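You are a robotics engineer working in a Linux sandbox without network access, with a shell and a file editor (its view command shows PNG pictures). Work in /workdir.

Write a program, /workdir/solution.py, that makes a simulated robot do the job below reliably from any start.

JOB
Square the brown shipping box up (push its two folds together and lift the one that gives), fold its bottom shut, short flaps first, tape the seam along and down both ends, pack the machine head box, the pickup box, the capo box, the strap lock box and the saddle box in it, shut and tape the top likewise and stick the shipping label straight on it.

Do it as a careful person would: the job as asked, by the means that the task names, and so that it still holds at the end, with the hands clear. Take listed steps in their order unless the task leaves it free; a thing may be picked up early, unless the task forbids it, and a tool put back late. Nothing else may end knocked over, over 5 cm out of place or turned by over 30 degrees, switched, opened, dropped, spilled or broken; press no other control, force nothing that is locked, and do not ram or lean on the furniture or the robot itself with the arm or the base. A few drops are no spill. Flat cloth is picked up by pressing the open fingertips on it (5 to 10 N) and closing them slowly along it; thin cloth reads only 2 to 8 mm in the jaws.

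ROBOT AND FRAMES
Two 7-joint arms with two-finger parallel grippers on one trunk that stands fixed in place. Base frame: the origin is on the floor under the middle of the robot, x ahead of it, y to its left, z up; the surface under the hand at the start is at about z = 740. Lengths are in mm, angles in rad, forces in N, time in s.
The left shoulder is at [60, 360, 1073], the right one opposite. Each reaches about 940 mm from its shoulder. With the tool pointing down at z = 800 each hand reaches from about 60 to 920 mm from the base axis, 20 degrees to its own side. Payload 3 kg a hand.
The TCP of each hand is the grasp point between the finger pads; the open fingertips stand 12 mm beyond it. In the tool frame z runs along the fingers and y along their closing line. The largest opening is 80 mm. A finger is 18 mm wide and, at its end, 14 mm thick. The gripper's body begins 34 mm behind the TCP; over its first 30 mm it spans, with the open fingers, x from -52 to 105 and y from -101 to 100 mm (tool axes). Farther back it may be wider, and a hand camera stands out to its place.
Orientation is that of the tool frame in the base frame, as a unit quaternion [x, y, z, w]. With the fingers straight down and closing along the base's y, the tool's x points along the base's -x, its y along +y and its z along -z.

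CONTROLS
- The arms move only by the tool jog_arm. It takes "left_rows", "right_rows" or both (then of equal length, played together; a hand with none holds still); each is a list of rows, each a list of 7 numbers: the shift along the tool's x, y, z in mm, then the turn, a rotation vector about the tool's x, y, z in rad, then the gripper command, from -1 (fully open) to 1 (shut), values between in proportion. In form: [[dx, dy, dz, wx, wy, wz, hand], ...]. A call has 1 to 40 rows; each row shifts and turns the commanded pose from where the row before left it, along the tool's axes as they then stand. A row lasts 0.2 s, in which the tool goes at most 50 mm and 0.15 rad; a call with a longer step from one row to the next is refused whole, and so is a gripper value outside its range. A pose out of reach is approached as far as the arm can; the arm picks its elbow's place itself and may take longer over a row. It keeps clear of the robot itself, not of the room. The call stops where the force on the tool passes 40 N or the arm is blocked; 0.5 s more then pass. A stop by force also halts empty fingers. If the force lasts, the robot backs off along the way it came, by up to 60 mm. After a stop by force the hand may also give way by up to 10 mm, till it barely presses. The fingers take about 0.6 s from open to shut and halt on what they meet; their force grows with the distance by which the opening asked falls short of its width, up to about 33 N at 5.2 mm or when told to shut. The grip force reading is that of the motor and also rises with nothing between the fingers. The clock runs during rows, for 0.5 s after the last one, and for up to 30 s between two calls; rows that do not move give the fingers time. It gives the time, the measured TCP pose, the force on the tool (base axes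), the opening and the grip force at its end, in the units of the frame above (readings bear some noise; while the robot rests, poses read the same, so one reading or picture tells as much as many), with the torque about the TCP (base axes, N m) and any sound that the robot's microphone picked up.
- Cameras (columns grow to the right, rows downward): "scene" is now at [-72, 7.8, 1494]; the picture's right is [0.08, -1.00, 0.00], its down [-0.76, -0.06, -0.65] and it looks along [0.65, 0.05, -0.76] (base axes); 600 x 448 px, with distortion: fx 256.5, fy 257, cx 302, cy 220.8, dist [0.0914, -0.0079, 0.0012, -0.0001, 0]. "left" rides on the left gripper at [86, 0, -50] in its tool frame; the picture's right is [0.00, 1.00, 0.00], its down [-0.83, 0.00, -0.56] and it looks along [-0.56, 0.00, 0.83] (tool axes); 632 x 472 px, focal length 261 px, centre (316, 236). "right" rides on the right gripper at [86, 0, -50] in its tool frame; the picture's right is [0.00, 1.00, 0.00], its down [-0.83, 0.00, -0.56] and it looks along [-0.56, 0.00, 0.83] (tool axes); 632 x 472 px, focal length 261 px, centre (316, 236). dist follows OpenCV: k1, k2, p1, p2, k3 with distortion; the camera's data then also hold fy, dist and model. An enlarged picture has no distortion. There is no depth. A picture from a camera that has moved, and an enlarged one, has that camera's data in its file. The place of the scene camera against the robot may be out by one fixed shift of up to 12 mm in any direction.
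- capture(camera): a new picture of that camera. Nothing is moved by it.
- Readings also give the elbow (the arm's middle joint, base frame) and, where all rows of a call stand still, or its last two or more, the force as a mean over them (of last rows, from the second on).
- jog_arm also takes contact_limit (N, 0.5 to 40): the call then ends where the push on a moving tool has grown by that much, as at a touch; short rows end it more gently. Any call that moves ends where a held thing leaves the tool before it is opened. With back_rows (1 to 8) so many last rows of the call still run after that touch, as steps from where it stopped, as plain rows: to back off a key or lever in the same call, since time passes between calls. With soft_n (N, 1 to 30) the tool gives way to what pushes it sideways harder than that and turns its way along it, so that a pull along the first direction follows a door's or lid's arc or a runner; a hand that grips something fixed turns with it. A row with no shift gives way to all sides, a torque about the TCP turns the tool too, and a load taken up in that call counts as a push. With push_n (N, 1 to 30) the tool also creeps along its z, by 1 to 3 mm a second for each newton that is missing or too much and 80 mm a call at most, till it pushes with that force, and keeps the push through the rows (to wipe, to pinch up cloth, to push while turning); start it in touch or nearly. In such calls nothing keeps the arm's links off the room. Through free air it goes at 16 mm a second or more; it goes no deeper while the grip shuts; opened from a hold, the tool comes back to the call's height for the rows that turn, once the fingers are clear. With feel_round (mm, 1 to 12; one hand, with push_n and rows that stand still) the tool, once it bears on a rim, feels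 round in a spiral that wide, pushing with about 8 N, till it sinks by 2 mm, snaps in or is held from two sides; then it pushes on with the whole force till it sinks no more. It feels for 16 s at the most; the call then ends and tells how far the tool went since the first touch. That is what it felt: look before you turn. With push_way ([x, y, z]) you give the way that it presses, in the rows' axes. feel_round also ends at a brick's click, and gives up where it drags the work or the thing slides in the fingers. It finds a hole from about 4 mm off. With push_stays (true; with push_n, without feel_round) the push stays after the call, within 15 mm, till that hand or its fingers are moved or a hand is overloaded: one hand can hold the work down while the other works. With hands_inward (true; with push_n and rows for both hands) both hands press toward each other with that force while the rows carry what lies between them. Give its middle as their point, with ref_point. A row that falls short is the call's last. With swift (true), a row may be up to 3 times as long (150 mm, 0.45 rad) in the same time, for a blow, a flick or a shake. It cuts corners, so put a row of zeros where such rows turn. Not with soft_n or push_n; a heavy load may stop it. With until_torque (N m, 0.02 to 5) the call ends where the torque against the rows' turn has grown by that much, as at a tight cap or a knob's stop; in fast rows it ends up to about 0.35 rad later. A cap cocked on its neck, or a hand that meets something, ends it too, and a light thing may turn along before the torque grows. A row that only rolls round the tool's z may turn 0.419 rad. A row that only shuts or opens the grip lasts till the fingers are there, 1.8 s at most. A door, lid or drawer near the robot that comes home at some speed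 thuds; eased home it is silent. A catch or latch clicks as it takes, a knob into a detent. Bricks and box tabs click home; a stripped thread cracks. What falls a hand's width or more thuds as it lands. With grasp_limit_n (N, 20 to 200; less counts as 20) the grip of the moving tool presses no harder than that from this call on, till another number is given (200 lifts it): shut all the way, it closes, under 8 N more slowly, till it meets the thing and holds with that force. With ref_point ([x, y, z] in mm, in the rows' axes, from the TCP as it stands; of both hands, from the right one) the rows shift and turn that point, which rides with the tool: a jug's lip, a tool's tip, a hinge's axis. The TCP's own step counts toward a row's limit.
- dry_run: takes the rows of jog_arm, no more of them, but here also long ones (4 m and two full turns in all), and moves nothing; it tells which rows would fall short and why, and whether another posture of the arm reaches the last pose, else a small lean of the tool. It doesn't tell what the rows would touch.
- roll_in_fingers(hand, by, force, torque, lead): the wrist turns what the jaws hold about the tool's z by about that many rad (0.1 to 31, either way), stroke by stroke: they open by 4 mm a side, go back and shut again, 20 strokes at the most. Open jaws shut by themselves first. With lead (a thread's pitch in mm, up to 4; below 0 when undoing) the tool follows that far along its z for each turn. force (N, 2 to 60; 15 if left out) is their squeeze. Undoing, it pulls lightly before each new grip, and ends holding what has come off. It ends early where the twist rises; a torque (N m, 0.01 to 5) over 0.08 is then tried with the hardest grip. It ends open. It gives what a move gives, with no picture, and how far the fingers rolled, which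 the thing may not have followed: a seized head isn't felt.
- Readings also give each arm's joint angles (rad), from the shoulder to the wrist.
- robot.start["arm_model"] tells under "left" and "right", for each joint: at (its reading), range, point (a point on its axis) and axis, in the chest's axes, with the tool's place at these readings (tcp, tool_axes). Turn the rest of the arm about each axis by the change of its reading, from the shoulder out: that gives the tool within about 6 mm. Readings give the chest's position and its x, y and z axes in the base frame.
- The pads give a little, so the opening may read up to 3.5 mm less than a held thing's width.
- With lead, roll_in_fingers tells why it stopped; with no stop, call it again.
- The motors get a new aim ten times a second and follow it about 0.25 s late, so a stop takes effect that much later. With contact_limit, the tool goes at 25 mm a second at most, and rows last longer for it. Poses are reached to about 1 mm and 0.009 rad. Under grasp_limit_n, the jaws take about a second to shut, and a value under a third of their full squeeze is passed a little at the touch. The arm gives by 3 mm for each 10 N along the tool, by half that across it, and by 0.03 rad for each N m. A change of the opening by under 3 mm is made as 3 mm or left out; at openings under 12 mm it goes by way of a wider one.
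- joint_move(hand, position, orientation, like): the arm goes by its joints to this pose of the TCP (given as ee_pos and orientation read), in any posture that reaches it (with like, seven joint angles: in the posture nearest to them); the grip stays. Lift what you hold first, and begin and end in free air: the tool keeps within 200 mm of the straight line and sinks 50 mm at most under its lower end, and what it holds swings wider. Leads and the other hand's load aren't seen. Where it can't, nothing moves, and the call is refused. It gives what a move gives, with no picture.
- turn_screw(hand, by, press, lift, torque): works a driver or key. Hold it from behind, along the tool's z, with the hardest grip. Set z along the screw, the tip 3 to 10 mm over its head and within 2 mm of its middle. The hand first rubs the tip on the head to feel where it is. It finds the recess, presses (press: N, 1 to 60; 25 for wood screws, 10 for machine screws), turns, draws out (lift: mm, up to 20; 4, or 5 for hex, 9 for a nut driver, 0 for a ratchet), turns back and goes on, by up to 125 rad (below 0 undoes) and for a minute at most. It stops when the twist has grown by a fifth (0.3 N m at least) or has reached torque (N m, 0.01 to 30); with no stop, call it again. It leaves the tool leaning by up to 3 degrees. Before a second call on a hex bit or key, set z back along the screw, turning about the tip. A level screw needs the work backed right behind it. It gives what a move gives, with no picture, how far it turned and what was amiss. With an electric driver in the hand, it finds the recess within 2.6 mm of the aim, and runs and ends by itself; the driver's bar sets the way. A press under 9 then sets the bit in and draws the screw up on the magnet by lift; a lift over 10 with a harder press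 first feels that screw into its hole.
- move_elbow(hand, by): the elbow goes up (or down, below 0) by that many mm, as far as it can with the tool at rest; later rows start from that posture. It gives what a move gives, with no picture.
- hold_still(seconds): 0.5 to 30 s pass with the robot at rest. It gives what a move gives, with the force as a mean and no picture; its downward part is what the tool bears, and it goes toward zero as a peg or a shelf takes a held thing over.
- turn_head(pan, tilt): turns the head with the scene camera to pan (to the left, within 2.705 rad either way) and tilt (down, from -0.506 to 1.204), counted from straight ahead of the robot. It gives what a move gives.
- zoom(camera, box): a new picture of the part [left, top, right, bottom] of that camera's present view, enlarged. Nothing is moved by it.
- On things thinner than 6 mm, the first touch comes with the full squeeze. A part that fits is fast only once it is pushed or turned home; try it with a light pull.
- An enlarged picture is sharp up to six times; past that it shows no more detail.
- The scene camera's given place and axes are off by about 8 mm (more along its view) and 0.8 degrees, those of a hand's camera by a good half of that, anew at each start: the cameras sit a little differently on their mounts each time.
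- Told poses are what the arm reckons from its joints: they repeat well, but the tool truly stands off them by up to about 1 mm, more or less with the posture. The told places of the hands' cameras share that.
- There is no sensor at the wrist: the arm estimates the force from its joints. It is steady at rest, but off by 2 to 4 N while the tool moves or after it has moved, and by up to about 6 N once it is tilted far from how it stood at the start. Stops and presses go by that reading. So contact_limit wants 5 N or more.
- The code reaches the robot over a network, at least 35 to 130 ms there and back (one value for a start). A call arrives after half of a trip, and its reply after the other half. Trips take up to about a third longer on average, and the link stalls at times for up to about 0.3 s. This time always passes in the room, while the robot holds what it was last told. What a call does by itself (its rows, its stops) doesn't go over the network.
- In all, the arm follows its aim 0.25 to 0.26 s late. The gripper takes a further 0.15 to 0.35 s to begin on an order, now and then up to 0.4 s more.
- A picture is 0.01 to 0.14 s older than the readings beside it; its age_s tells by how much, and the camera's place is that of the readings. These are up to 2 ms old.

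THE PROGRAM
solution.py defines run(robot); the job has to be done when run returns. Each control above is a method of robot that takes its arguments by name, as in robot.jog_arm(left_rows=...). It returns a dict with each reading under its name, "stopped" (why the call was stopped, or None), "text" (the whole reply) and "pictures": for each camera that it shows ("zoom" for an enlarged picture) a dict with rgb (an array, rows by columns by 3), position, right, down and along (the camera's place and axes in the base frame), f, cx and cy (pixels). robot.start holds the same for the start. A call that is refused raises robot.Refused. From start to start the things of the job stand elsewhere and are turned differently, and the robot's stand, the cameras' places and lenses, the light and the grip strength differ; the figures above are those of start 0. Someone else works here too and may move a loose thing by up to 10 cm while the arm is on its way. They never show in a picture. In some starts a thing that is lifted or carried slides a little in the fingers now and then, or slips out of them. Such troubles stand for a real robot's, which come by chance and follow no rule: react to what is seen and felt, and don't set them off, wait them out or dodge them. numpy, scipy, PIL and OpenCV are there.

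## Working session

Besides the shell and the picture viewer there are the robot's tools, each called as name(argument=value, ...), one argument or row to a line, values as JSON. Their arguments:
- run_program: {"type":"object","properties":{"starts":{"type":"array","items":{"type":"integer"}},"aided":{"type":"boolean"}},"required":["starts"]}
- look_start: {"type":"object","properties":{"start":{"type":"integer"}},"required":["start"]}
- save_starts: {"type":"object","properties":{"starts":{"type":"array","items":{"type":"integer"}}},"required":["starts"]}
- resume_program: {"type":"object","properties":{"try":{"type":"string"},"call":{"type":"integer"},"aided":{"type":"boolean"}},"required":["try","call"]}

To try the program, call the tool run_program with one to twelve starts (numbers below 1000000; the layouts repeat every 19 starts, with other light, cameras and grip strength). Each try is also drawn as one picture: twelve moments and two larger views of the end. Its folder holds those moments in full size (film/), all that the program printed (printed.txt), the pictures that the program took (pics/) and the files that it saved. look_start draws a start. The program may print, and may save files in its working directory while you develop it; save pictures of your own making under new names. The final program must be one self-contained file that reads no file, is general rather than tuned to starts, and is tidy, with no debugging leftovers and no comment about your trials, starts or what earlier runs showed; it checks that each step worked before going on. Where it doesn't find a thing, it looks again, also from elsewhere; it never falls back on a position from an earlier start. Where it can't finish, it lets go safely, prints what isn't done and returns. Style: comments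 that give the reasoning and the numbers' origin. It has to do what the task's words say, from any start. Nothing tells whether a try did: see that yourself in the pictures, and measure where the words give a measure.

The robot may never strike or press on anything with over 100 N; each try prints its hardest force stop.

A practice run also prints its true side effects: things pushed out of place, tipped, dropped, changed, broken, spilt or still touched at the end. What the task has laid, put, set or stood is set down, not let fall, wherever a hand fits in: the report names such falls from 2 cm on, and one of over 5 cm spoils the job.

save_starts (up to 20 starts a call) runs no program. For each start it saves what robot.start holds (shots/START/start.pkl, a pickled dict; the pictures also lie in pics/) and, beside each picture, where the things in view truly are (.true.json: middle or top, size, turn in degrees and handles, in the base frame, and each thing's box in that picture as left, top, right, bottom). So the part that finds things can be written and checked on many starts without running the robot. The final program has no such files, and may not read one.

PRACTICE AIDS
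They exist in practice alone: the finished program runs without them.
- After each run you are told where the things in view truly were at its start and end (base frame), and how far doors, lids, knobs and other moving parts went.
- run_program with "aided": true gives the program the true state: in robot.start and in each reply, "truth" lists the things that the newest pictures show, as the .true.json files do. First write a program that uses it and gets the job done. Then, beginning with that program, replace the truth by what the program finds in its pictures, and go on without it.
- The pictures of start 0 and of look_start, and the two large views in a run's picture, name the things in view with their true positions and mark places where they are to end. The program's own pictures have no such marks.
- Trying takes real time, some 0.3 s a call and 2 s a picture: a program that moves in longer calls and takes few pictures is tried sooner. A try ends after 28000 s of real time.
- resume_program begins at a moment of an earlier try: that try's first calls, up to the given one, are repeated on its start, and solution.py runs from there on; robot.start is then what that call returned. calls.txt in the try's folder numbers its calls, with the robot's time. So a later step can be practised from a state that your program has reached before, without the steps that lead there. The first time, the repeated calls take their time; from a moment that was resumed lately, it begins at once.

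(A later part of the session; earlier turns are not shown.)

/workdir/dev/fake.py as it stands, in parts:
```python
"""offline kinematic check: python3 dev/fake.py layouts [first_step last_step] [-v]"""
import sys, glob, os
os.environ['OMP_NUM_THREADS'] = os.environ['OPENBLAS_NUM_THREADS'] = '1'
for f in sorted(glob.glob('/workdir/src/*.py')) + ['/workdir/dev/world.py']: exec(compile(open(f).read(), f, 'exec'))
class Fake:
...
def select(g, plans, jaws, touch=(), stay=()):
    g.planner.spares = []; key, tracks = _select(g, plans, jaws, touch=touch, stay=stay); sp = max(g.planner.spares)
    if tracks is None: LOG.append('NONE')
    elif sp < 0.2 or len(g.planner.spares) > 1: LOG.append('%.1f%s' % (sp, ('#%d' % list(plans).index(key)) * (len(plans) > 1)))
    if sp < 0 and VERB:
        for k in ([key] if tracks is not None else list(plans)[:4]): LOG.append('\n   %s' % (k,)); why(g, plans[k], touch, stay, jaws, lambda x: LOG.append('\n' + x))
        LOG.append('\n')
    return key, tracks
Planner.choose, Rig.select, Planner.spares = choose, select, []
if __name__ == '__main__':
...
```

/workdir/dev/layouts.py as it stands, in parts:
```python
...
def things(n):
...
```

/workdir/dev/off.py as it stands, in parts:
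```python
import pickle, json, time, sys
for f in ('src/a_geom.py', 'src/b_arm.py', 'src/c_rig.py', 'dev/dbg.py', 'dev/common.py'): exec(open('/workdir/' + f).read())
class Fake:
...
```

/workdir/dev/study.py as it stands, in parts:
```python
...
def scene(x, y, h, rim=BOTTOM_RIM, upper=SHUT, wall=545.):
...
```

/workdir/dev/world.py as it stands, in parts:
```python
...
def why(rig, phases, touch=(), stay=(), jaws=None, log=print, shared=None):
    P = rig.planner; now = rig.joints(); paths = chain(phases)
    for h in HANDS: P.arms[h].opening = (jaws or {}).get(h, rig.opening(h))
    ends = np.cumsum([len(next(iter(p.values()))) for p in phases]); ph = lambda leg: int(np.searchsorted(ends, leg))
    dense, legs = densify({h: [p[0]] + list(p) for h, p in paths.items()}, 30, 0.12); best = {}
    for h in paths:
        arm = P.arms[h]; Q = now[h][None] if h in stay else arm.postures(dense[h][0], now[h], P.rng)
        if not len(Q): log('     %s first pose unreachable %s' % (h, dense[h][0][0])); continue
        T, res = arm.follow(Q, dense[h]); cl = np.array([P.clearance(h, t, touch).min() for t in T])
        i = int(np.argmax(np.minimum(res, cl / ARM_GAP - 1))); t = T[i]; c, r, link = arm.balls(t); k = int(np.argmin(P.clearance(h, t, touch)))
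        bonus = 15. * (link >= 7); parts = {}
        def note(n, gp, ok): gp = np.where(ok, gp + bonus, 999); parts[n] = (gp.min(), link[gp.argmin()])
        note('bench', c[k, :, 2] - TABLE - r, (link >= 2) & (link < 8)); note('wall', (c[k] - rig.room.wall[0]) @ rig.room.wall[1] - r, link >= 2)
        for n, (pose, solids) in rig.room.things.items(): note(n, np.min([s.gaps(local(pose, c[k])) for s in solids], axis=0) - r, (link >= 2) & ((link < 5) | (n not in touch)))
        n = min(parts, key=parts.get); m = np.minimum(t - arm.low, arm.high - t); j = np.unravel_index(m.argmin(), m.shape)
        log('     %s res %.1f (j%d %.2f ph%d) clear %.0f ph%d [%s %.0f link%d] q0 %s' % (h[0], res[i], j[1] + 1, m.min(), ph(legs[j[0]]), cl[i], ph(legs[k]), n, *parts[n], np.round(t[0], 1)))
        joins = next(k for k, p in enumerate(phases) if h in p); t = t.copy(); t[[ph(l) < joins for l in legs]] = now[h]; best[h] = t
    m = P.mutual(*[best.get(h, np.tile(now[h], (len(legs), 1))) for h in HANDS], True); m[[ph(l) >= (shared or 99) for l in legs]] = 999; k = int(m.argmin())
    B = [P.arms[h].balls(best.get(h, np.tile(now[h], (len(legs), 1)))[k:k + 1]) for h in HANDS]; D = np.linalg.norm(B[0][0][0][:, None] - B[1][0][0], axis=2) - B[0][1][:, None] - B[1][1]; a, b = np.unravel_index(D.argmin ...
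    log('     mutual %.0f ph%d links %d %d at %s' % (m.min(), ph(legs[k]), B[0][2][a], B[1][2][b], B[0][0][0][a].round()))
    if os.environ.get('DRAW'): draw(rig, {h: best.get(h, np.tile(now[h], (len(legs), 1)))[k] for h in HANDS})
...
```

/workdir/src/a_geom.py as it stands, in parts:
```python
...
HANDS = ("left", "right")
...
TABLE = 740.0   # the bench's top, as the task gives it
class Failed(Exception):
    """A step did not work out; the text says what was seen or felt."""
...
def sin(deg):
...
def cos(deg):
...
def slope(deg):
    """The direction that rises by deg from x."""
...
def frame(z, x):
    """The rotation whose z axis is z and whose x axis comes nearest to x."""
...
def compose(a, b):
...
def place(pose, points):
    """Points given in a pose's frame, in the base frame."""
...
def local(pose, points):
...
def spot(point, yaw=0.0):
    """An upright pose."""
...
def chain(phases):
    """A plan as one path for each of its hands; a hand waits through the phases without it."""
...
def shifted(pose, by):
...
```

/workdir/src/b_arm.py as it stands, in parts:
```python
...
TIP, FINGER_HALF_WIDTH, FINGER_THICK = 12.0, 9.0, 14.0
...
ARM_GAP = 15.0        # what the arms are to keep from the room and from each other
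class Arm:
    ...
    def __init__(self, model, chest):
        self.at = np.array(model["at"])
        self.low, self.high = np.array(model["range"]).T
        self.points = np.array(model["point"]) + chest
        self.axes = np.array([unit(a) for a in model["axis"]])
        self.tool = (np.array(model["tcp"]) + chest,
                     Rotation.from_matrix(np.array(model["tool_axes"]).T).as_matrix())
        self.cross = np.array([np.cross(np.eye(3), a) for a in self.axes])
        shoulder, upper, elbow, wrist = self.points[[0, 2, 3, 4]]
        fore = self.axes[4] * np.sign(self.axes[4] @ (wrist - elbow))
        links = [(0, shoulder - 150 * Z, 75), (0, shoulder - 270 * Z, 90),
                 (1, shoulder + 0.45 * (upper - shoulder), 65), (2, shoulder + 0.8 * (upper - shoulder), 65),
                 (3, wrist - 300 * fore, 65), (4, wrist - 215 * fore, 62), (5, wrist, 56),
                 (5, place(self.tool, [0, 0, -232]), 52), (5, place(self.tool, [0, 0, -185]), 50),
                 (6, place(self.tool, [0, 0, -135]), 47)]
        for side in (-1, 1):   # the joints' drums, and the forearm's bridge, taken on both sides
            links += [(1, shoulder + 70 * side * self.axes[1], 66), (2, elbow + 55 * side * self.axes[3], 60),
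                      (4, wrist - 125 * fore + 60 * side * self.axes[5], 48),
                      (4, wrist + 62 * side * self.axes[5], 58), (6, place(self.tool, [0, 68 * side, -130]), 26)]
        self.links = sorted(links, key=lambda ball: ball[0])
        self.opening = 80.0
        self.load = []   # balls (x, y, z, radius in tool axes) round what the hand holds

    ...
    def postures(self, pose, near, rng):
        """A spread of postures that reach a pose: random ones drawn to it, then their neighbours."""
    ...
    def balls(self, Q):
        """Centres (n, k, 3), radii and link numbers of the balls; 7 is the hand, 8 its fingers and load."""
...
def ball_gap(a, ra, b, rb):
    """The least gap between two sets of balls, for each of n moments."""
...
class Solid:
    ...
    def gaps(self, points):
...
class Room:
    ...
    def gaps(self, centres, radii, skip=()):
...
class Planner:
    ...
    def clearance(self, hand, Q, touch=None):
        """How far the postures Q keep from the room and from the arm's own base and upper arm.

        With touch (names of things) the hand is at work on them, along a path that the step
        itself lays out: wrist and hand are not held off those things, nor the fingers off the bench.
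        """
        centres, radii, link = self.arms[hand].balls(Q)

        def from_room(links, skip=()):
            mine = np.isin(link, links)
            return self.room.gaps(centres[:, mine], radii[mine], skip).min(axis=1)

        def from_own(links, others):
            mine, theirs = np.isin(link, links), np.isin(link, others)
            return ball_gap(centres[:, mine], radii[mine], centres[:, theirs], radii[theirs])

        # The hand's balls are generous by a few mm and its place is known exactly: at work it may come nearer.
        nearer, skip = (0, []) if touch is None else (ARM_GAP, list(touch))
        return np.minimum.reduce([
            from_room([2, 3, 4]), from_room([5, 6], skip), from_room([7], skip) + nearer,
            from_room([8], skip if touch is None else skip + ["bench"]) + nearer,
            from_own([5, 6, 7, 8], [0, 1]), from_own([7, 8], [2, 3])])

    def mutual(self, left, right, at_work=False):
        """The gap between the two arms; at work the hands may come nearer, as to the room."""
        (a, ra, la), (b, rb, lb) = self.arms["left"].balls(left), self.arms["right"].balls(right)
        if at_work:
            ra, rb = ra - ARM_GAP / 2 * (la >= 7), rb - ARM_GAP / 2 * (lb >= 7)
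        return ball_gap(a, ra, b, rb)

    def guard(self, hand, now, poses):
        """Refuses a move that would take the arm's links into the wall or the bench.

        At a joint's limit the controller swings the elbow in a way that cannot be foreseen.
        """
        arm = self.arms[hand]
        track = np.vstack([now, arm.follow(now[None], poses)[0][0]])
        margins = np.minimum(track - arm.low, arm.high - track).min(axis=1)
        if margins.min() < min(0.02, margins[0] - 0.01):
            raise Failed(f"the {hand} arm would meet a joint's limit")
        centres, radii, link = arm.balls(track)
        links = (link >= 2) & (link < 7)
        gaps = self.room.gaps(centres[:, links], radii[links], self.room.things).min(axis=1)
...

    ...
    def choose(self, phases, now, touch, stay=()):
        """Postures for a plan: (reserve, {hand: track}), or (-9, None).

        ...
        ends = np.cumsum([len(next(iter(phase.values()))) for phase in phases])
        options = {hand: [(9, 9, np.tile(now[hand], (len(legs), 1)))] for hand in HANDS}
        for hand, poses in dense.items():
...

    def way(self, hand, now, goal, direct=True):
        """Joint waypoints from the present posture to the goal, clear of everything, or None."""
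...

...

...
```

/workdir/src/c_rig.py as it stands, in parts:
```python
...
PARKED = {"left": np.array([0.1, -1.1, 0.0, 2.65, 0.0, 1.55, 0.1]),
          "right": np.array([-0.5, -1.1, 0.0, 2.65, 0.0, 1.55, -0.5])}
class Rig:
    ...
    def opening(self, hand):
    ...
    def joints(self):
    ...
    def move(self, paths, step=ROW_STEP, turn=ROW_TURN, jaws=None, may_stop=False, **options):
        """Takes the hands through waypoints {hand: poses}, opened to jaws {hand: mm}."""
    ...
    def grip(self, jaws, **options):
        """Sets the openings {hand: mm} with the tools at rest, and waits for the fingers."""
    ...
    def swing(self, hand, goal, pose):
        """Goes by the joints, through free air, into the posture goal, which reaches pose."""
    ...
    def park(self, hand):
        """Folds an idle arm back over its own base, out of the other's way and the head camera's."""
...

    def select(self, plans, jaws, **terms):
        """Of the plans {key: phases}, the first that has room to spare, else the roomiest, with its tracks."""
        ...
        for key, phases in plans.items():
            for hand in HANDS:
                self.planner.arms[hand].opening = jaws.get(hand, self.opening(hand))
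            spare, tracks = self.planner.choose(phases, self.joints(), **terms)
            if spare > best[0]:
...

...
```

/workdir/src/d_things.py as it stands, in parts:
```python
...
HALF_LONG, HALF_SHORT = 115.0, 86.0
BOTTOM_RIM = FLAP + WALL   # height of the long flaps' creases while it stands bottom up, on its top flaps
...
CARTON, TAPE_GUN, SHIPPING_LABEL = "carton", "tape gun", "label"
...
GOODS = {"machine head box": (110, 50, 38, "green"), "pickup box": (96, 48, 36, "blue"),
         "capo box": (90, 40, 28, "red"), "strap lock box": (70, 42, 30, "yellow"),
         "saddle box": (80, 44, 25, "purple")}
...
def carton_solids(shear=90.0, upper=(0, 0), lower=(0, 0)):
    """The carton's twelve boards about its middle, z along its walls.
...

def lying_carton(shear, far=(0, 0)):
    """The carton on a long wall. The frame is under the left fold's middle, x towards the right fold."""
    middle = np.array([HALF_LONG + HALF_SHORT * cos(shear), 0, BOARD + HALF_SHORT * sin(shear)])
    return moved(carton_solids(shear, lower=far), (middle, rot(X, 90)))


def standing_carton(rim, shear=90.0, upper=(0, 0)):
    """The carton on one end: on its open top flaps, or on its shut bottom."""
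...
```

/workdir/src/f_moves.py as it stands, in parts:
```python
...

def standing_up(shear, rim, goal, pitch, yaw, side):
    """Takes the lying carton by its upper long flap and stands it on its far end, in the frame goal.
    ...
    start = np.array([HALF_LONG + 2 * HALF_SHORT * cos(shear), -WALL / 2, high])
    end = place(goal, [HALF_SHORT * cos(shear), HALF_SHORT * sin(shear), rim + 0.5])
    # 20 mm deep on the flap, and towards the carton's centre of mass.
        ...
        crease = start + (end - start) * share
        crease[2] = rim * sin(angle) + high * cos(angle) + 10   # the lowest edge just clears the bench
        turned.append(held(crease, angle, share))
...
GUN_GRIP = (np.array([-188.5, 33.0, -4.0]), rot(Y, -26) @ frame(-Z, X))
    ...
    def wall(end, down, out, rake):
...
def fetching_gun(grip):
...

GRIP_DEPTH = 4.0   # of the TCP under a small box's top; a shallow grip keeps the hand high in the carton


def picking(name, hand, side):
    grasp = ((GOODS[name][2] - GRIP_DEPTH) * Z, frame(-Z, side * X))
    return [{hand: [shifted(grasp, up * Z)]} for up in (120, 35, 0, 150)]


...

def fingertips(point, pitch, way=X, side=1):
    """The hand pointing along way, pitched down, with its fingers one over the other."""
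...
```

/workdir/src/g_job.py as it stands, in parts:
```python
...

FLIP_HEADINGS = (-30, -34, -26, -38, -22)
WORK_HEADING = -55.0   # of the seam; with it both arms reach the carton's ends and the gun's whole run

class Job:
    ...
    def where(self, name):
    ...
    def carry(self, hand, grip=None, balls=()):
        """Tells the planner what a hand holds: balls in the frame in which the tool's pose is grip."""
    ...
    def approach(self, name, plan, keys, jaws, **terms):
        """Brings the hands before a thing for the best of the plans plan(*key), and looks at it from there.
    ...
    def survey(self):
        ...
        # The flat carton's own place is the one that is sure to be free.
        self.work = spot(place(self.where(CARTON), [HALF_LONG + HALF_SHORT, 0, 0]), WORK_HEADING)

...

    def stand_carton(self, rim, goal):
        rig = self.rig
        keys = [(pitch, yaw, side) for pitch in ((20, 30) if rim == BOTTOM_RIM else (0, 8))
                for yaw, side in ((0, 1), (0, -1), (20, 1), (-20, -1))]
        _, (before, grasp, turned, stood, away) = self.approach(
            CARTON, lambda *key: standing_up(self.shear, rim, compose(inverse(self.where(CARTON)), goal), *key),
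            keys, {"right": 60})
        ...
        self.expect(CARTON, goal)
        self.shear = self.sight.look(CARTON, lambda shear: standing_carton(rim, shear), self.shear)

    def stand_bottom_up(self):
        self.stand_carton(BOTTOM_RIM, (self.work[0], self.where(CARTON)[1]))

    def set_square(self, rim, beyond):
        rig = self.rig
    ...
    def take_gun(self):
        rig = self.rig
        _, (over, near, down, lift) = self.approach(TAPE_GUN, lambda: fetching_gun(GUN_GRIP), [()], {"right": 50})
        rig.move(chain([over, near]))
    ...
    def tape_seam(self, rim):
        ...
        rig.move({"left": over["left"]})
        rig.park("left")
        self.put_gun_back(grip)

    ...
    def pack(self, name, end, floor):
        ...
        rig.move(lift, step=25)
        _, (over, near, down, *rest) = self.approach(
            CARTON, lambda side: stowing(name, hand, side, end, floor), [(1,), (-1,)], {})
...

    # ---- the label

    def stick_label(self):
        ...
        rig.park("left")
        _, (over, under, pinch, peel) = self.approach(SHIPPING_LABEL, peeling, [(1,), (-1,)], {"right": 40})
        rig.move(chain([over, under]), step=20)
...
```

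```bash
cd /workdir; ls runs | tail -5; ls runs/041_start6; head -12 runs/041_start6/calls.txt; ls runs/041_start6/pics | head -20; tail -30 runs/041_start6/printed.txt | cut -c1-260; cat dev/common.py dev/e20.py dev/e21.py
```

```text
046_start6
047_start6
048_start6
049_start6
050_start6
calls.txt
film
film.png
pics
printed.txt
solution.py
1 0.1 s capture
2 3.4 s joint_move
3 6.1 s joint_move
4 15.5 s jog_arm
5 18.1 s jog_arm
6 21.9 s jog_arm
7 22.0 s capture
8 24.1 s joint_move
9 25.9 s joint_move
10 27.6 s joint_move
11 29.0 s joint_move
12 30.5 s jog_arm
261_scene.json
261_scene.png
262_scene.json
262_scene.png
263_scene.json
263_scene.png
270_scene.json
270_scene.png
284_scene.json
284_scene.png
top        L[ 0.8 -0.3 -0.8] R[ 1.3  0.3 15.9] w22.1 T[  7. -64. -12.] roller [115.   -7.9   9.9] 
   NOTE #7 jog_arm ['heard: rip, rip']
top        L[ 1.1 -0.2 -0.9] R[ 0.7 -0.7  8.5] w22.4 T[ -3. -30.   3.] roller [17.5 -3.5  6.9] BOX [519.0, -26.0, 877.0] y-3.0 t90 bbf:90.3 fbf:90.2 lbf:90 lw:89.9 gun [-48.   19.7  12.5]
held       L[-4.7  1.5 12.7] R[-0.3 -0.4  7.6] w22.4 T[ -3. -43. -16.] roller [17.1 -3.4  6.9] 
   NOTE #14 jog_arm ['heard: rip']
corner     L[-4.6  0.4 12.8] R[ 1.5 -0.6  0.1] w22.1 T[ 9. 43.  8.] roller [-11.1  -1.3 -11.7] 
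   NOTE #16 jog_arm ['heard: rip']
wall       L[-1.8 -0.3 12.1] R[-3.6  0.   0.4] w22.1 T[ 4. 84.  7.] roller [ -9.3  -0.2 -21.5] 
wall       L[-2.6  0.  12.2] R[-2.7  0.5 -1.2] w22.1 T[33. 62.  9.] roller [ -9.   -0.3 -40.6] 
wall       L[-2.9 -0.1 12.1] R[-2.3  0.4  0.5] w22.1 T[11. 89. 17.] roller [ -9.2  -0.3 -60.1] BOX [519.0, -27.0, 878.0] y-3.0 t90 bbf:90.2 fbf:90.2 lbf:90 lw:89.9 gun [-48.8  16.8  12.4]
   NOTE #23 jog_arm ['heard: snap']
tip -42    L[-3.5  0.3 12.3] R[ 0.4  0.3 -0.6] w22.1 T[ 2. 27.  2.] roller [-11.1  -1.9 -59. ] 
tip -35    L[-3.4  0.3 12.3] R[ 0.4  0.7 -0.6] w22.1 T[-2. 17. -7.] roller [-13.8  -0.3 -57. ] 
tip -25    L[-1.1 -0.1 11.3] R[-4.6 -0.3  2.4] w22.1 T[ 9. 75.  3.] roller [-20.9   1.  -53.2] 
off        L[-1.4  0.4 11.7] R[1.6 0.  0.7] w22.1 T[11. 38. 14.] roller [-35.    0.9 -54.2] 
off        L[-1.3  0.2 11.7] R[0.9 0.2 0.5] w22.1 T[15. 25.  2.] roller [-70.2   2.6 -54.2] 
Traceback (most recent call last):
  File "solution.py", line 644, in run
    g.move({'right': [shifted(g.aim['right'], -150 * Y + 60 * Z)]}, step=15); st('aside')
    ~~~~~~^^^^^^^^^^^^^^^^^^^^^^^^^^^^^^^^^^^^^^^^^^^^^^^^^^^^^^^^^^^^^^^^^^
  File "solution.py", line 410, in move
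    self.planner.guard(hand, self.joints()[hand], poses)
    ~~~~~~~~~~~~~~~~~~^^^^^^^^^^^^^^^^^^^^^^^^^^^^^^^^^^
  File "solution.py", line 277, in guard
    raise Failed(f"the {hand} arm would meet a joint's limit")
<run_path>.Failed: the right arm would meet a joint's limit
ROLLER = np.array([-188.5, -33, -4])
GUNLOAD = [(-188, -33, -4, 30), (-83, 26, -4, 60), (-140, -10, -4, 35), (50, 0, -4, 20), (95, 0, -4, 20)]
def boxpose(g, top=1013):
    cap(g, 'scene')
    a, b = (np.array(tr(g.reply, 'brown shipping box %s bottom flap' % k)['pivot']) for k in ('front', 'back'))
    M = (a + b) / 2 * [1, 1, 0]; ax = np.array(tr(g.reply, 'brown shipping box front bottom flap')['axis']) * [1, 1, 0]
    u = unit(ax) * np.sign(ax[0]); v = np.cross(Z, u)
    carton(g, M, u, top); print('box', M, heading(u)); return M, u, v
def carton(g, M, u, top):
    g.room.things['carton'] = ((M + (740 + top) / 2 * Z, frame(Z, u)), np.array([119, 90, (top - 740) / 2]))
def gunpose(p, u, beta):
    """roller centre at p, travel -u; beta = nose ahead of the handle"""
    t, n = -u, -Z
    gx = cos(beta) * n + sin(beta) * t; gy = -cos(beta) * t + sin(beta) * n
    return tool_at(p, np.column_stack([-gx, gy, np.cross(-gx, gy)]), ROLLER)
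GRIP = {'pose': None}
def set_grip(g, x, z, pitch, flip=False):
    """tool pose in the gun frame (origin at roller centre)"""
    R = rot(Y, -pitch) @ frame(-Z, X if flip else -X)
    GRIP['pose'] = (np.array([x - 141.5, 33., z - 769.]), R)
    inv = inverse(GRIP['pose'])
    g.planner.arms['right'].load = [(*place(inv, np.array(c) - [141.5, -50.5, 0]), r) for c, r in (((141.5, -50.5, 0), 30), ((36, 8.5, 0), 62), ((95, -25, 0), 38), ((-95, -17.5, 0), 20), ((-140, -17.5, 0), 20))]
    return inv[0]
def gunpose(p, u, beta):
    t, n = -u, -Z
    gx = cos(beta) * n + sin(beta) * t; gy = -cos(beta) * t + sin(beta) * n
    return compose((np.asarray(p, float), np.column_stack([gx, gy, np.cross(gx, gy)])), GRIP['pose'])
def run(robot):
    g = resumed(robot); del g.room.things['red tape gun']; M, u, v = boxpose(g, 932)
    RO = set_grip(g, -50.5, 765, 19)
    g.move({'left': [shifted(g.pose('left'), 50 * Z)]}, step=8); g.park('left')
    G = (np.array([548, -216, 769.]), rot(Z, 2)); G = (place(G, [141.5, -50.5, 0]), G[1])
    put = compose(G, GRIP['pose']); path = [shifted(put, 120 * Z), shifted(put, 10 * Z), shifted(put, 0 * Z)]
    g.ready({'right': path}); g.move({'right': path[1:2]}, step=20); g.move({'right': path[2:]}, step=3); g.rest(); show(g, 'gun down', box=False)
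    g.grip({'right': 50}); g.move({'right': [shifted(put, 100 * Z)]}, step=20); g.planner.arms['right'].load = []
    g.room.things['gun'] = ((np.array([548, -216, 769.]), rot(Z, 2)), np.array([154, 63, 29.]))
    g.park('right'); sc = cap(g, 'scene'); zoom_at(g, 'scene', sc, M + 880 * Z, 50); print(tr(g.reply, 'red tape gun'))
    M, u, v = boxpose(g, 932)
    for sense in (1, -1):
        def clamp(side, roll, gap, z, pitch, C=M):
            o = side * v; T = rot(v, sense * roll); pt = pitch * cos(roll) * abs(cos(roll))
            R = T @ frame(-cos(pt) * o - sin(pt) * Z, -Z)
            return C + z * Z + (89.6 + gap + 12 * cos(pt) + 9 * abs(sin(pt))) * o + 12 * sin(pt) * (T @ Z), R
        P = lambda seq: {'left': [clamp(1, *s) for s in seq], 'right': [clamp(-1, *s) for s in seq]}
        seq = [(0, 30, 930, 20), (0, 15, 855, 20), (0, -3, 855, 20), (0, -3, 930, 20)] + [(a, -3, 930, 20) for a in range(15, 181, 15)] + [(180, -3, 815.6, 20), (180, 15, 815.6, 20), (180, 30, 950, 20)]
        spare, tracks = g.planner.choose(P(seq), g.joints(), ['carton']); print(sense, spare)
        if tracks is not None: break
        why(g, P(seq), ['carton'])
    g.enter(P(seq), tracks)
    g.move(P(seq[1:2]), jaws={'left': 80, 'right': 80}); g.move(P(seq[2:3]), step=4); g.rest(); show(g, 'clamped')
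    g.move(P(seq[3:4]), step=15); cap(g, 'scene'); show(g, 'up')
    g.move(P(seq[4:10])); g.rest(); cap(g, 'scene'); show(g, '90')
    g.move(P(seq[10:16])); g.rest(); cap(g, 'scene'); show(g, '180'); print(tr(g.reply, 'brown shipping box'))
    g.move(P(seq[16:17]), step=10); g.rest(); show(g, 'down')
    g.move(P(seq[17:]), step=10); cap(g, 'scene'); show(g, 'free')
    for t in g.reply['truth']:
        if 'shipping box' in t['name']: print({k: t[k] for k in t if k not in ('box',)})
def plan(g):
    del g.room.things['red tape gun']; G = (np.array([548, -216, 769.]), rot(Z, 2))
    g.room.things['roll'] = ((place(G, [50, 0, 0]), G[1]), np.array([95, 63, 29.])); g.room.things['handle'] = ((place(G, [-88, -17.5, 0]), G[1]), np.array([66, 12, 15.]))
    M = np.array([525, 60.5, 0]); u = rot(Z, -3.4) @ X; v = np.cross(Z, u); carton(g, M, u, 932)
    def clamp(side, roll, gap, z, pitch, dy=0):
        o = side * v; T = rot(v, roll); pt = pitch * cos(roll) * abs(cos(roll))
        R = T @ frame(-cos(pt) * o - sin(pt) * Z, -Z)
        return M + dy * Y + z * Z + (89.6 + gap + 12 * cos(pt) + 9 * abs(sin(pt))) * o + 12 * sin(pt) * (T @ Z), R
    P = lambda seq: {'left': [clamp(1, *s) for s in seq], 'right': [clamp(-1, *s) for s in seq]}
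    for z, p0, p1, dy in ((878, 20, 26, 70), (878, 15, 25, 90), (875, 15, 20, 90), (880, 20, 30, 70)):
        z1 = 740 + 930.6 - z
        seq = [(0, 30, 930, p0), (0, 10, z, p0), (0, -3, z, p0), (0, -3, 940, p0)] + [(a, -3, 940, p0 if a < 90 else p1, dy * a / 180) for a in range(15, 181, 15)] + [(180, -3, z1, p1, dy), (180, 12, z1, p1, dy), (180, 30, 950, p1, dy)]
        spare, tracks = g.planner.choose(P(seq), g.joints(), ['carton']); print(z, p0, p1, dy, spare)
        if tracks is not None: break
    return P, seq, tracks
def run(robot):
    g = resumed(robot); P, seq, tracks = plan(g)
    g.enter(P(seq), tracks)
    g.move(P(seq[1:2]), jaws={'left': 80, 'right': 80}); g.move(P(seq[2:3]), step=4); g.rest(); show(g, 'clamped')
    g.move(P(seq[3:4]), step=15); cap(g, 'scene'); show(g, 'up')
    g.move(P(seq[4:10])); g.rest(); cap(g, 'scene'); show(g, '90')
    g.move(P(seq[10:16])); g.rest(); cap(g, 'scene'); show(g, '180'); print(tr(g.reply, 'brown shipping box'))
    g.move(P(seq[16:17]), step=10); g.rest(); show(g, 'down')
    g.move(P(seq[17:]), step=10); cap(g, 'scene'); show(g, 'free')
    g.park('left'); g.park('right'); cap(g, 'scene')
    for t in g.reply['truth']:
        if 'shipping box' in t['name']: print({k: t[k] for k in t if k not in ('box', 'shut_open', 'moves', 'handles')})
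```

```bash
cd /workdir; python3 - <<'EOF'
p='src/b_arm.py'; s=open(p).read()
a=s.index('    def mutual('); b=s.index('    def guard(')
s=s[:a]+'''    def shape(self, hand, Q, at_work=False):
        """An arm's balls as (centres, radii); at work the hands may come nearer to each other, as to the room."""
        centres, radii, link = self.arms[hand].balls(Q)
        return centres, radii - at_work * ARM_GAP / 2 * (link >= 7)

    def mutual(self, left, right):
        return ball_gap(*self.shape("left", left), *self.shape("right", right))

'''+s[b:]
a=s.index('        options = {hand: [(9, 9'); b=s.index('    def way(')
s=s[:a]+'''        options = {}
        for hand in HANDS:
            found = [(9, 9, np.tile(now[hand], (len(legs), 1)))]
            if hand in dense:
                found = self.tracks(hand, dense[hand], now[hand], touch, hand in stay)[:40]
                joins = next(k for k, phase in enumerate(phases) if hand in phase)
                for _, _, track in found if joins else []:
                    track[:np.searchsorted(legs, ends[joins - 1], "right")] = now[hand]
            options[hand] = [(*option, self.shape(hand, option[2], True)) for option in found]
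        best = (-99, -9, None)
        for worth_l, spare_l, left, shape_l in options["left"]:
            for worth_r, spare_r, right, shape_r in options["right"]:
                if min(worth_l, worth_r) > best[0]:
                    spare = min(spare_l, spare_r, ball_gap(*shape_l, *shape_r).min() / ARM_GAP - 1)
                    worth = spare + min(worth_l - spare_l, worth_r - spare_r)
                    if spare > -0.5 and worth > best[0]:
                        best = (worth, spare, {"left": left, "right": right})
        return best[1:]

'''+s[b:]
open(p,'w').write(s)

p='src/c_rig.py'; s=open(p).read()
a=s.index('    def select(')
s=s[:a]+'''    def select(self, plans, jaws, touch=(), stay=()):
        """Of the plans {key: phases}, the first that has room to spare, else the roomiest: (reserve, key, tracks).

        jaws are the openings that the plans begin with. Hands in stay keep their posture; an arm that
        has no part in a plan is taken as parked.
        """
        best = (-9, None, None)
        for key, phases in plans.items():
            now = {hand: q if hand in stay or hand in chain(phases) else PARKED[hand]
                   for hand, q in self.joints().items()}
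            for hand in HANDS:
                self.planner.arms[hand].opening = jaws.get(hand, self.opening(hand))
            spare, tracks = self.planner.choose(phases, now, touch, stay)
            if spare > best[0]:
                best = (spare, key, tracks)
            if spare > 0.2:
                break
        for hand in HANDS:
            self.planner.arms[hand].opening = self.opening(hand)
        return best

    def ready(self, plans, jaws, touch=(), stay=()):
        """Brings the hands to the start of the best plan, in postures that serve for all of it; returns its key."""
        _, key, tracks = self.select(plans, jaws, touch, stay)
        if tracks is None:
            raise Failed("no posture of the arms serves for the move")
        for hand in HANDS:
            if hand not in stay and hand not in chain(plans[key]):
                self.park(hand)
        first, now = plans[key][0], self.joints()
        hands = [hand for hand in HANDS if hand in first and hand not in stay]
        if (self.planner.mutual(tracks["left"][:1], now["right"][None])
                < self.planner.mutual(now["left"][None], tracks["right"][:1])):
            hands.reverse()   # the arm whose goal is not in the other's way goes first
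        for hand in hands:
            self.swing(hand, tracks[hand][0], first[hand][0])
        change = {hand: width for hand, width in jaws.items()
                  if hand in hands and abs(width - self.jaws[hand]) > 1}
        if change:
            self.grip(change)
        return key
'''
open(p,'w').write(s)

p='src/g_job.py'; s=open(p).read()
s=s.replace('''lambda: fetching_gun(GUN_GRIP), [()], {"right": 50})''','''lambda: fetching_gun(GUN_GRIP), [()], {"right": 50},
                                                    stay=["left"])''')
s=s.replace('''        rig.park("left")
        self.put_gun_back''','''        self.put_gun_back''')
s=s.replace('''        for hand in HANDS:
            rig.park(hand) if hand == "right" else None
''','')
s=s.replace('''        rig.park("left")
        _, (over, under''','''        _, (over, under''')
s=s.replace('''FLIP_HEADINGS = (-30, -34, -26, -38, -22)
WORK_HEADING = -55.0   # of the seam; with it both arms reach the carton's ends and the gun's whole run''','''FLIP_HEADINGS = (-34, -38, -30, -26, -22)''')
s=s.replace("self.work = spot(place(self.where(CARTON), [HALF_LONG + HALF_SHORT, 0, 0]), WORK_HEADING)","self.work = spot((515, 50, TABLE), -46)")
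s=s.replace('''    def stand_carton(self, rim, goal):
        rig = self.rig
        keys = [(pitch, yaw, side) for pitch in ((20, 30) if rim == BOTTOM_RIM else (0, 8))
                for yaw, side in ((0, 1), (0, -1), (20, 1), (-20, -1))]''','''    def stand_bottom_up(self):
        rig, goal = self.rig, (self.work[0], self.where(CARTON)[1])
        keys = [(pitch, yaw, side) for pitch in (20, 30) for yaw, side in ((0, 1), (0, -1), (20, 1), (-20, -1))]''')
s=s.replace("standing_up(self.shear, rim, compose","standing_up(self.shear, compose").replace("lambda shear: standing_carton(rim, shear), self.shear)","lambda shear: standing_carton(BOTTOM_RIM, shear), self.shear)")
s=s.replace('''    def stand_bottom_up(self):
        self.stand_carton(BOTTOM_RIM, (self.work[0], self.where(CARTON)[1]))

''','')
open(p,'w').write(s)

p='src/f_moves.py'; s=open(p).read()
s=s.replace("def standing_up(shear, rim, goal,","def standing_up(shear, goal,").replace("HALF_SHORT * sin(shear), rim + 0.5])","HALF_SHORT * sin(shear), BOTTOM_RIM + 0.5])").replace("crease[2] = rim * sin(angle)","crease[2] = BOTTOM_RIM * sin(angle)")
s=s.replace('''def picking(name, hand, side):
    grasp = ((GOODS[name][2] - GRIP_DEPTH) * Z, frame(-Z, side * X))''','''def picking(name, hand, side):
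    """Takes a small box across its width, at most 42 from the end that will face the carton's wall."""
    length, _, height, _ = GOODS[name]
    grasp = (np.array([side * min(0, 42 - length / 2), 0, height - GRIP_DEPTH]), frame(-Z, side * X))''')
open(p,'w').write(s)
p='src/d_things.py'; s=open(p).read()
s=s.replace("def lying_carton(shear, far=(0, 0)):","def lying_carton(shear):").replace("carton_solids(shear, lower=far)","carton_solids(shear)")
open(p,'w').write(s)

p='dev/fake.py'; s=open(p).read()
s=s.replace("key, tracks = _select(g, plans, jaws, touch=touch, stay=stay); sp = max(g.planner.spares)","sp, key, tracks = _select(g, plans, jaws, touch=touch, stay=stay)").replace("    return key, tracks\n","    return sp, key, tracks\n")
open(p,'w').write(s)
p='dev/world.py'; s=open(p).read()
s=s.replace("P = rig.planner; now = rig.joints(); paths = chain(phases)","P = rig.planner; paths = chain(phases); now = {h: q if h in stay or h in paths else PARKED[h] for h, q in rig.joints().items()}")
s=s.replace("m = P.mutual(*[best.get(h, np.tile(now[h], (len(legs), 1))) for h in HANDS], True);","m = ball_gap(*[x for h in HANDS for x in P.shape(h, best.get(h, np.tile(now[h], (len(legs), 1))), True)]);")
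open(p,'w').write(s)
EOF
time python3 dev/fake.py 6 -v
```

```text
L6 [5 1.5#4] [8 NONE 
   (1,) 
     l res 2.3 (j4 0.76 ph3) clear -22 ph4 [carton -22 link4] q0 [ 0.7  0.2 -0.   2.  -0.   1.2 -1.7] 
     mutual 319 ph5 links 4 1 at [ 385.   34. 1060.] 
   (-1,) 
     l res 2.6 (j2 0.43 ph2) clear -21 ph4 [carton -21 link4] q0 [ 1.8  1.1 -1.6  1.9  0.9  1.6  0.7] 
     mutual 169 ph4 links 3 1 at [ 191.  -17. 1114.] 
 FAILED no posture of the arms serves for the move] clock 316 cpu 20
real	0m20.702s
user	0m20.297s
sys	0m0.151s
```

```bash
cd /workdir; cat > /tmp/s5.py <<'EOF'
exec(open('/workdir/dev/study.py').read())
job=scene(515,50,-46,TOP_RIM,(0,0)); P=job.rig.planner; arm=P.arms['left']
print(local(arm.tool,arm.points))
pose=compose(job.work,(np.array([0,-29,28.]),frame(-Z,Y)))
Q=arm.postures(pose,job.rig.joints()['left'],P.rng)
for q in Q[:30]:
    c,r,l=arm.balls(q[None]); pts=local(job.work,c[0]); g=np.min([s.gaps(pts) for s in job.things[CARTON][1]],axis=0)-r
    print(q.round(1), ' '.join('%d:%.0f'%(ll,gg) for ll,gg in zip(l,g) if 4<=ll<=6), pts[l==5][0])
EOF
python3 /tmp/s5.py
```

```text
[[ 336.6  -24.7  -33. ]
 [ 336.6  -24.7  -33. ]
 [ 523.   -48.5 -287. ]
 [ 456.8  -44.5 -336.1]
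 [  87.5   -9.1 -207. ]
 [  87.5   -9.1 -207. ]
 [  -0.     0.  -100. ]]
[ 0.7  0.6 -0.   2.2  0.   0.4 -1.7] 4:188 4:114 4:-11 4:118 4:-7 5:-0 5:38 5:11 6:10 6:21 6:21 [-86.7 -44.2 235. ]
[ 0.3  0.6  0.3  2.2 -0.4  0.4 -1.4] 4:188 4:114 4:-13 4:114 4:2 5:-0 5:38 5:11 6:10 6:21 6:21 [-87.1 -16.8 235. ]
[ 0.4  0.6  0.2  2.2 -0.3  0.4 -1.5] 4:190 4:113 4:-14 4:116 4:-2 5:-1 5:38 5:11 6:10 6:21 6:21 [-87.9 -26.2 235. ]
[ 1.1  0.6 -0.4  2.2  0.5  0.4 -2.1] 4:182 4:121 4:-0 4:116 4:-9 5:-9 5:38 5:11 6:10 6:21 6:21 [-76.7 -72.2 235. ]
[-0.2  0.8  0.8  2.1 -1.   0.7 -1.1] 4:167 4:109 4:-9 4:96 4:-10 5:5 5:38 5:11 6:10 6:21 6:21 [-77.2  13.2 235. ]
[-0.   0.7  0.6  2.1 -0.8  0.6 -1.2] 4:179 4:113 4:-9 4:103 4:-8 5:3 5:38 5:11 6:10 6:21 6:21 [-81.1   5.  235. ]
[ 1.3  0.7 -0.5  2.2  0.7  0.5 -2.2] 4:180 4:124 4:3 4:112 4:-9 5:-11 5:38 5:11 6:10 6:21 6:21 [-70.7 -81.4 235. ]
[-2.  -0.6  2.7  2.2  0.5  0.5 -2.1] 4:182 4:121 4:-0 4:116 4:-9 5:-10 5:38 5:11 6:10 6:21 6:21 [-76.2 -73.  235. ]
[-0.6  1.6  1.4  2.1 -1.7  1.4 -0.9] 4:97 4:61 4:-9 4:40 4:-12 5:10 5:38 5:11 6:10 6:21 6:21 [-69.7  24.7 235. ]
[ 2.5 -1.6 -1.8  2.1 -1.7  1.4 -0.9] 4:97 4:61 4:-9 4:40 4:-12 5:10 5:38 5:11 6:10 6:21 6:21 [-69.7  24.7 235. ]
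[-0.6  1.5  1.3  2.1 -1.6  1.3 -0.9] 4:106 4:68 4:-9 4:49 4:-12 5:10 5:38 5:11 6:10 6:21 6:21 [-69.2  25.3 235. ]
[-1.3 -1.3  1.9  2.1  1.5  1.1 -2.5] 4:162 4:122 4:7 4:83 4:-9 5:-10 5:38 5:11 6:10 6:21 6:21 [ -50.  -101.5  235. ]
[-0.5  1.2  1.2  2.1 -1.4  1.1 -0.9] 4:125 4:83 4:-9 4:67 4:-12 5:10 5:38 5:11 6:10 6:21 6:21 [-69.7  24.7 235. ]
[-1.7 -0.7  2.4  2.1  0.9  0.6 -2.3] 4:178 4:126 4:5 4:106 4:-9 5:-12 5:38 5:11 6:10 6:21 6:21 [-64.  -89.4 235. ]
[-1.2 -1.6  1.8  2.1  1.7  1.4 -2.5] 4:147 4:112 4:7 4:67 4:-9 5:-10 5:38 5:11 6:10 6:21 6:21 [ -50.3 -101.2  235. ]
[-1.5 -1.   2.2  2.1  1.2  0.8 -2.5] 4:173 4:127 4:7 4:96 4:-9 5:-11 5:38 5:11 6:10 6:21 6:21 [-54.8 -97.9 235. ]
[-1.9 -0.7  2.6  2.2  0.7  0.5 -2.2] 4:180 4:123 4:3 4:112 4:-9 5:-11 5:38 5:11 6:10 6:21 6:21 [-71.2 -80.7 235. ]
[-1.2 -1.4  1.8  2.1  1.6  1.3 -2.5] 4:156 4:118 4:7 4:75 4:-10 5:-10 5:38 5:11 6:10 6:21 6:21 [ -49.6 -101.7  235. ]
[ 1.5  0.8 -0.8  2.1  1.   0.6 -2.4] 4:177 4:126 4:6 4:104 4:-9 5:-12 5:38 5:11 6:10 6:21 6:21 [-62.4 -91.1 235. ]
[ 1.6  0.9 -0.9  2.1  1.2  0.8 -2.5] 4:174 4:127 4:7 4:97 4:-9 5:-11 5:38 5:11 6:10 6:21 6:21 [-55.7 -97.2 235. ]
[-1.6 -0.8  2.3  2.1  1.   0.7 -2.4] 4:176 4:127 4:6 4:101 4:-9 5:-11 5:38 5:11 6:10 6:21 6:21 [-59.9 -93.6 235. ]
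[ 1.9  1.6 -1.4  2.1  1.7  1.4 -2.5] 4:147 4:112 4:7 4:67 4:-9 5:-10 5:38 5:11 6:10 6:21 6:21 [ -50.3 -101.2  235. ]
[ 2.7 -1.  -2.1  2.1 -1.3  0.9 -1. ] 4:144 4:96 4:-9 4:82 4:-12 5:9 5:38 5:11 6:10 6:21 6:21 [-71.9  21.7 235. ]
[-0.4  1.   1.   2.1 -1.2  0.8 -1. ] 4:146 4:98 4:-9 4:84 4:-11 5:8 5:38 5:11 6:10 6:21 6:21 [-72.3  21.1 235. ]
[ 0.9  0.6 -0.3  2.2  0.3  0.4 -2. ] 4:184 4:118 4:-4 4:118 4:-9 5:-6 5:38 5:11 6:10 6:21 6:21 [-81.1 -63.2 235. ]
[ 1.9  1.4 -1.3  2.1  1.6  1.2 -2.5] 4:158 4:120 4:7 4:78 4:-10 5:-10 5:38 5:11 6:10 6:21 6:21 [ -49.6 -101.7  235. ]
[ 2.6 -1.2 -2.   2.1 -1.4  1.  -0.9] 4:130 4:86 4:-9 4:71 4:-12 5:10 5:38 5:11 6:10 6:21 6:21 [-70.   24.2 235. ]
[ 1.5  0.8 -0.8  2.1  1.1  0.7 -2.4] 4:176 4:127 4:6 4:101 4:-9 5:-11 5:38 5:11 6:10 6:21 6:21 [-59.2 -94.2 235. ]
[ 0.6  0.6  0.1  2.2 -0.1  0.4 -1.7] 4:190 4:113 4:-13 4:117 4:-5 5:-1 5:38 5:11 6:10 6:21 6:21 [-87.7 -36.7 235. ]
[-1.4 -1.1  2.1  2.1  1.3  0.9 -2.5] 4:169 4:126 4:7 4:90 4:-8 5:-10 5:38 5:11 6:10 6:21 6:21 [ -51.9 -100.1  235. ]
```

View /workdir/runs/028_start6/film.png

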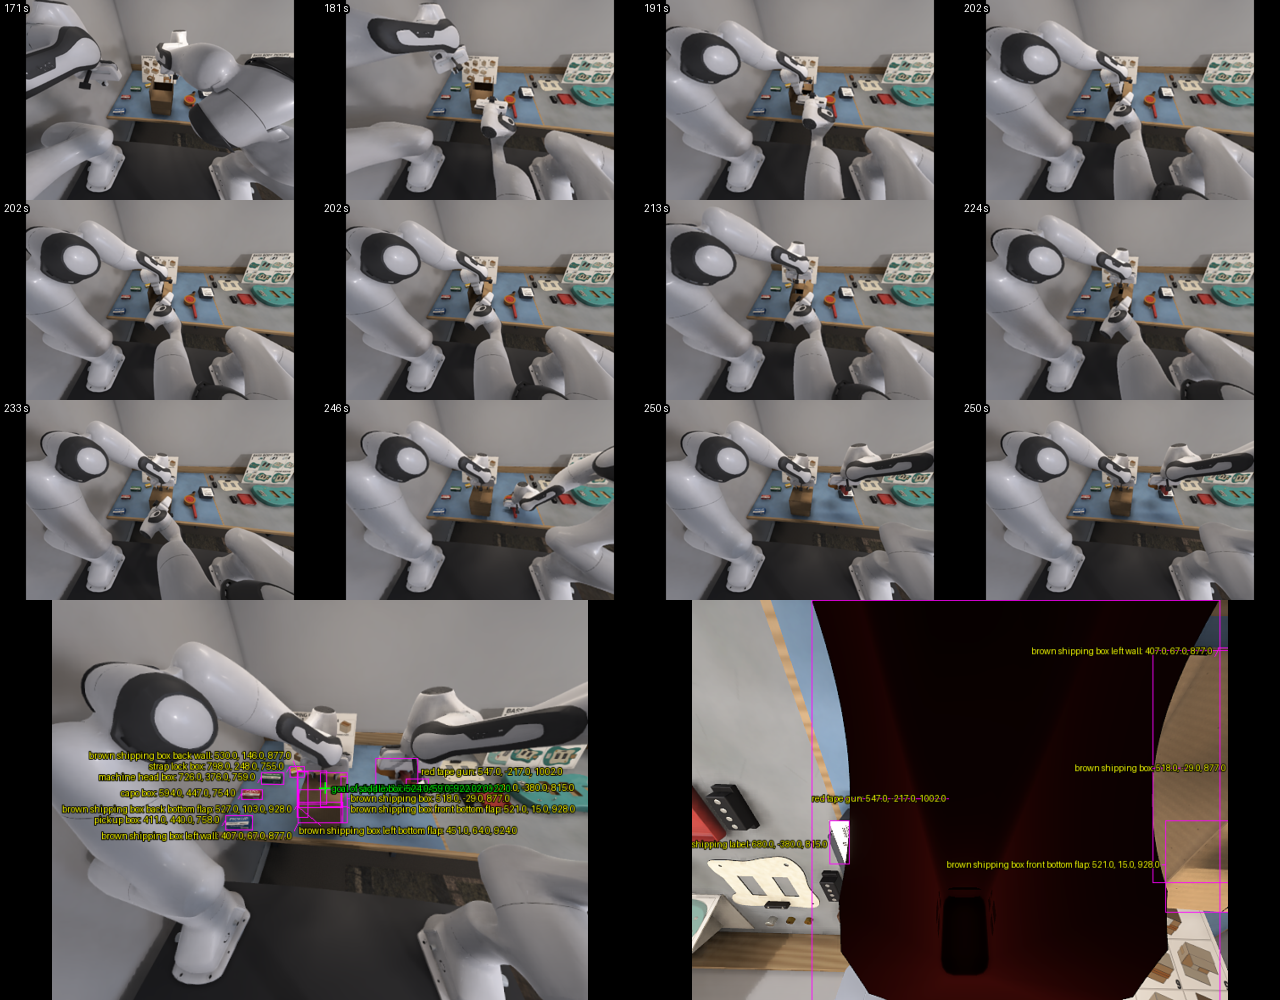

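```bash
cd /workdir; python3 - <<'EOF'
p='src/b_arm.py'; s=open(p).read()
s=s.replace("(5, wrist, 56)","(5, wrist, 51)").replace("(4, wrist + 62 * side * self.axes[5], 58)","(4, wrist + 70 * side * self.axes[5], 51)")
s=s.replace("""            from_room([2, 3, 4]), from_room([5, 6], skip), from_room([7], skip) + nearer,
""","""            from_room([2, 3]), from_room([4, 5, 6], skip), from_room([4, 5, 6]) + nearer, from_room([7], skip) + nearer,
""")
s=s.replace("itself lays out: wrist and hand are not held off those things, nor the fingers off the bench.","itself lays out: the hand is not held off those things, nor the fingers off the bench.")
open(p,'w').write(s)
p='src/f_moves.py'; s=open(p).read()
a=s.index('GRIP_DEPTH ='); b=s.index('def fingertips(')
s=s[:a]+'''def picking(name, hand, side):
    """Takes a small box across its width, at most 45 from the end that will face the carton's wall.

    The TCP is level with its top: only so shallow a grip keeps the wrist above the carton's flaps.
    """
    length, _, height, _ = GOODS[name]
    grasp = (np.array([side * min(0, 45 - length / 2), 0, height]), frame(-Z, side * X))
    return [{hand: [shifted(grasp, up * Z)]} for up in (110, 30, 0, 60)]


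def stowing(name, hand, end, floor, side, lean):
    """Lowers a small box into the carton: onto the pile in the middle, or towards one end (end = +-1).

    The hand only fits in with its body along the seam, and then has 11 mm of play that way, and more as
    it leans. So it leans to set a box down off the middle, leans the other way to get the shut fingers
    behind it, and shoves it to the end by opening them.
    """
    _, width, height, _ = GOODS[name]

    def at(lean, z, x=None):
        x = np.sign(lean) * 11 + 0.75 * lean if x is None else x
        return np.array([x, -28 * side, z]), frame(-slope(90 + lean), side * Y)

    down = floor + height * cos(lean) + width / 2 * sin(lean)
    above = TOP_RIM + FLAP + height + 20
    phases = [[at(end * lean, z)] for z in (above, down + 12, down - 5)]
    if end:
        over, low, back = floor + height + TIP + 12, floor + height - 2, -end * (22 - lean)
        phases += [[at(end * lean, over), at(0, over), at(back, over)],
                   [at(back, low + 4), at(0, low, -end * 11)], [at(0, low, end * 5)]]
    return [{hand: poses} for poses in phases + [[at(0, above)]]]


'''+s[b:]
open(p,'w').write(s)
p='src/g_job.py'; s=open(p).read()
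a=s.index('        _, (over, near, down, *rest) = self.approach('); b=s.index('    # ---- the label')
s=s[:a]+'''        keys = [(side, lean) for lean in ((11, 6, 16) if end else (0,)) for side in (1, -1)]
        _, (over, near, down, *shove, away) = self.approach(
            CARTON, lambda *key: stowing(name, hand, end, floor, *key), keys, {})
        rig.move(chain([over, near]), step=15)
        rig.move(down, step=4, contact_limit=5, may_stop=True)
        rig.grip({hand: width + 10})
        self.carry(hand)
        if end:
            rig.move(shove[0], step=15)
            rig.grip({hand: 0})
            rig.move(shove[1], step=6)
            rig.grip({hand: 80})
            rig.move(shove[2], step=6)
            rig.grip({hand: 50})
        rig.move(away, step=25)

'''+s[b:]
open(p,'w').write(s)
EOF
time python3 dev/fake.py 6 -v
```

```text
L6 [5 1.5#4] [8 0.4#4] [9 -0.1#3 
   (-1, 6) 
     l res 2.2 (j7 0.39 ph2) clear 15 ph2 [carton -0 link4] q0 [-0.1  0.2  0.7  2.2 -0.1  0.7  1.4] 
     mutual 383 ph1 links 4 1 at [ 419.   77. 1130.] 
] [10 -0.1#0 
   (1, 0) 
     l res 2.8 (j4 0.80 ph1) clear 12 ph2 [carton -3 link4] q0 [ 0.8  0.1 -0.1  2.2  0.   0.8 -1.7] 
     mutual 315 ph3 links 4 1 at [ 383.   21. 1053.] 
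] [11 0.1#0] [12 NONE 
   ('left', 1) 
     left first pose unreachable [821.  36. 875.] 
     mutual 329 ph0 links 4 1 at [ 383.   21. 1188.] 
   ('left', -1) 
     left first pose unreachable [821.  36. 875.] 
     mutual 329 ph0 links 4 1 at [ 383.   21. 1188.] 
   ('right', 1) 
     right first pose unreachable [821.  36. 875.] 
     mutual 408 ph0 links 2 2 at [-189.  330. 1290.] 
   ('right', -1) 
     right first pose unreachable [821.  36. 875.] 
     mutual 408 ph0 links 2 2 at [-189.  330. 1290.] 
 FAILED no posture of the arms serves for the move] clock 425 cpu 23
real	0m23.818s
user	0m23.299s
sys	0m0.203s
```

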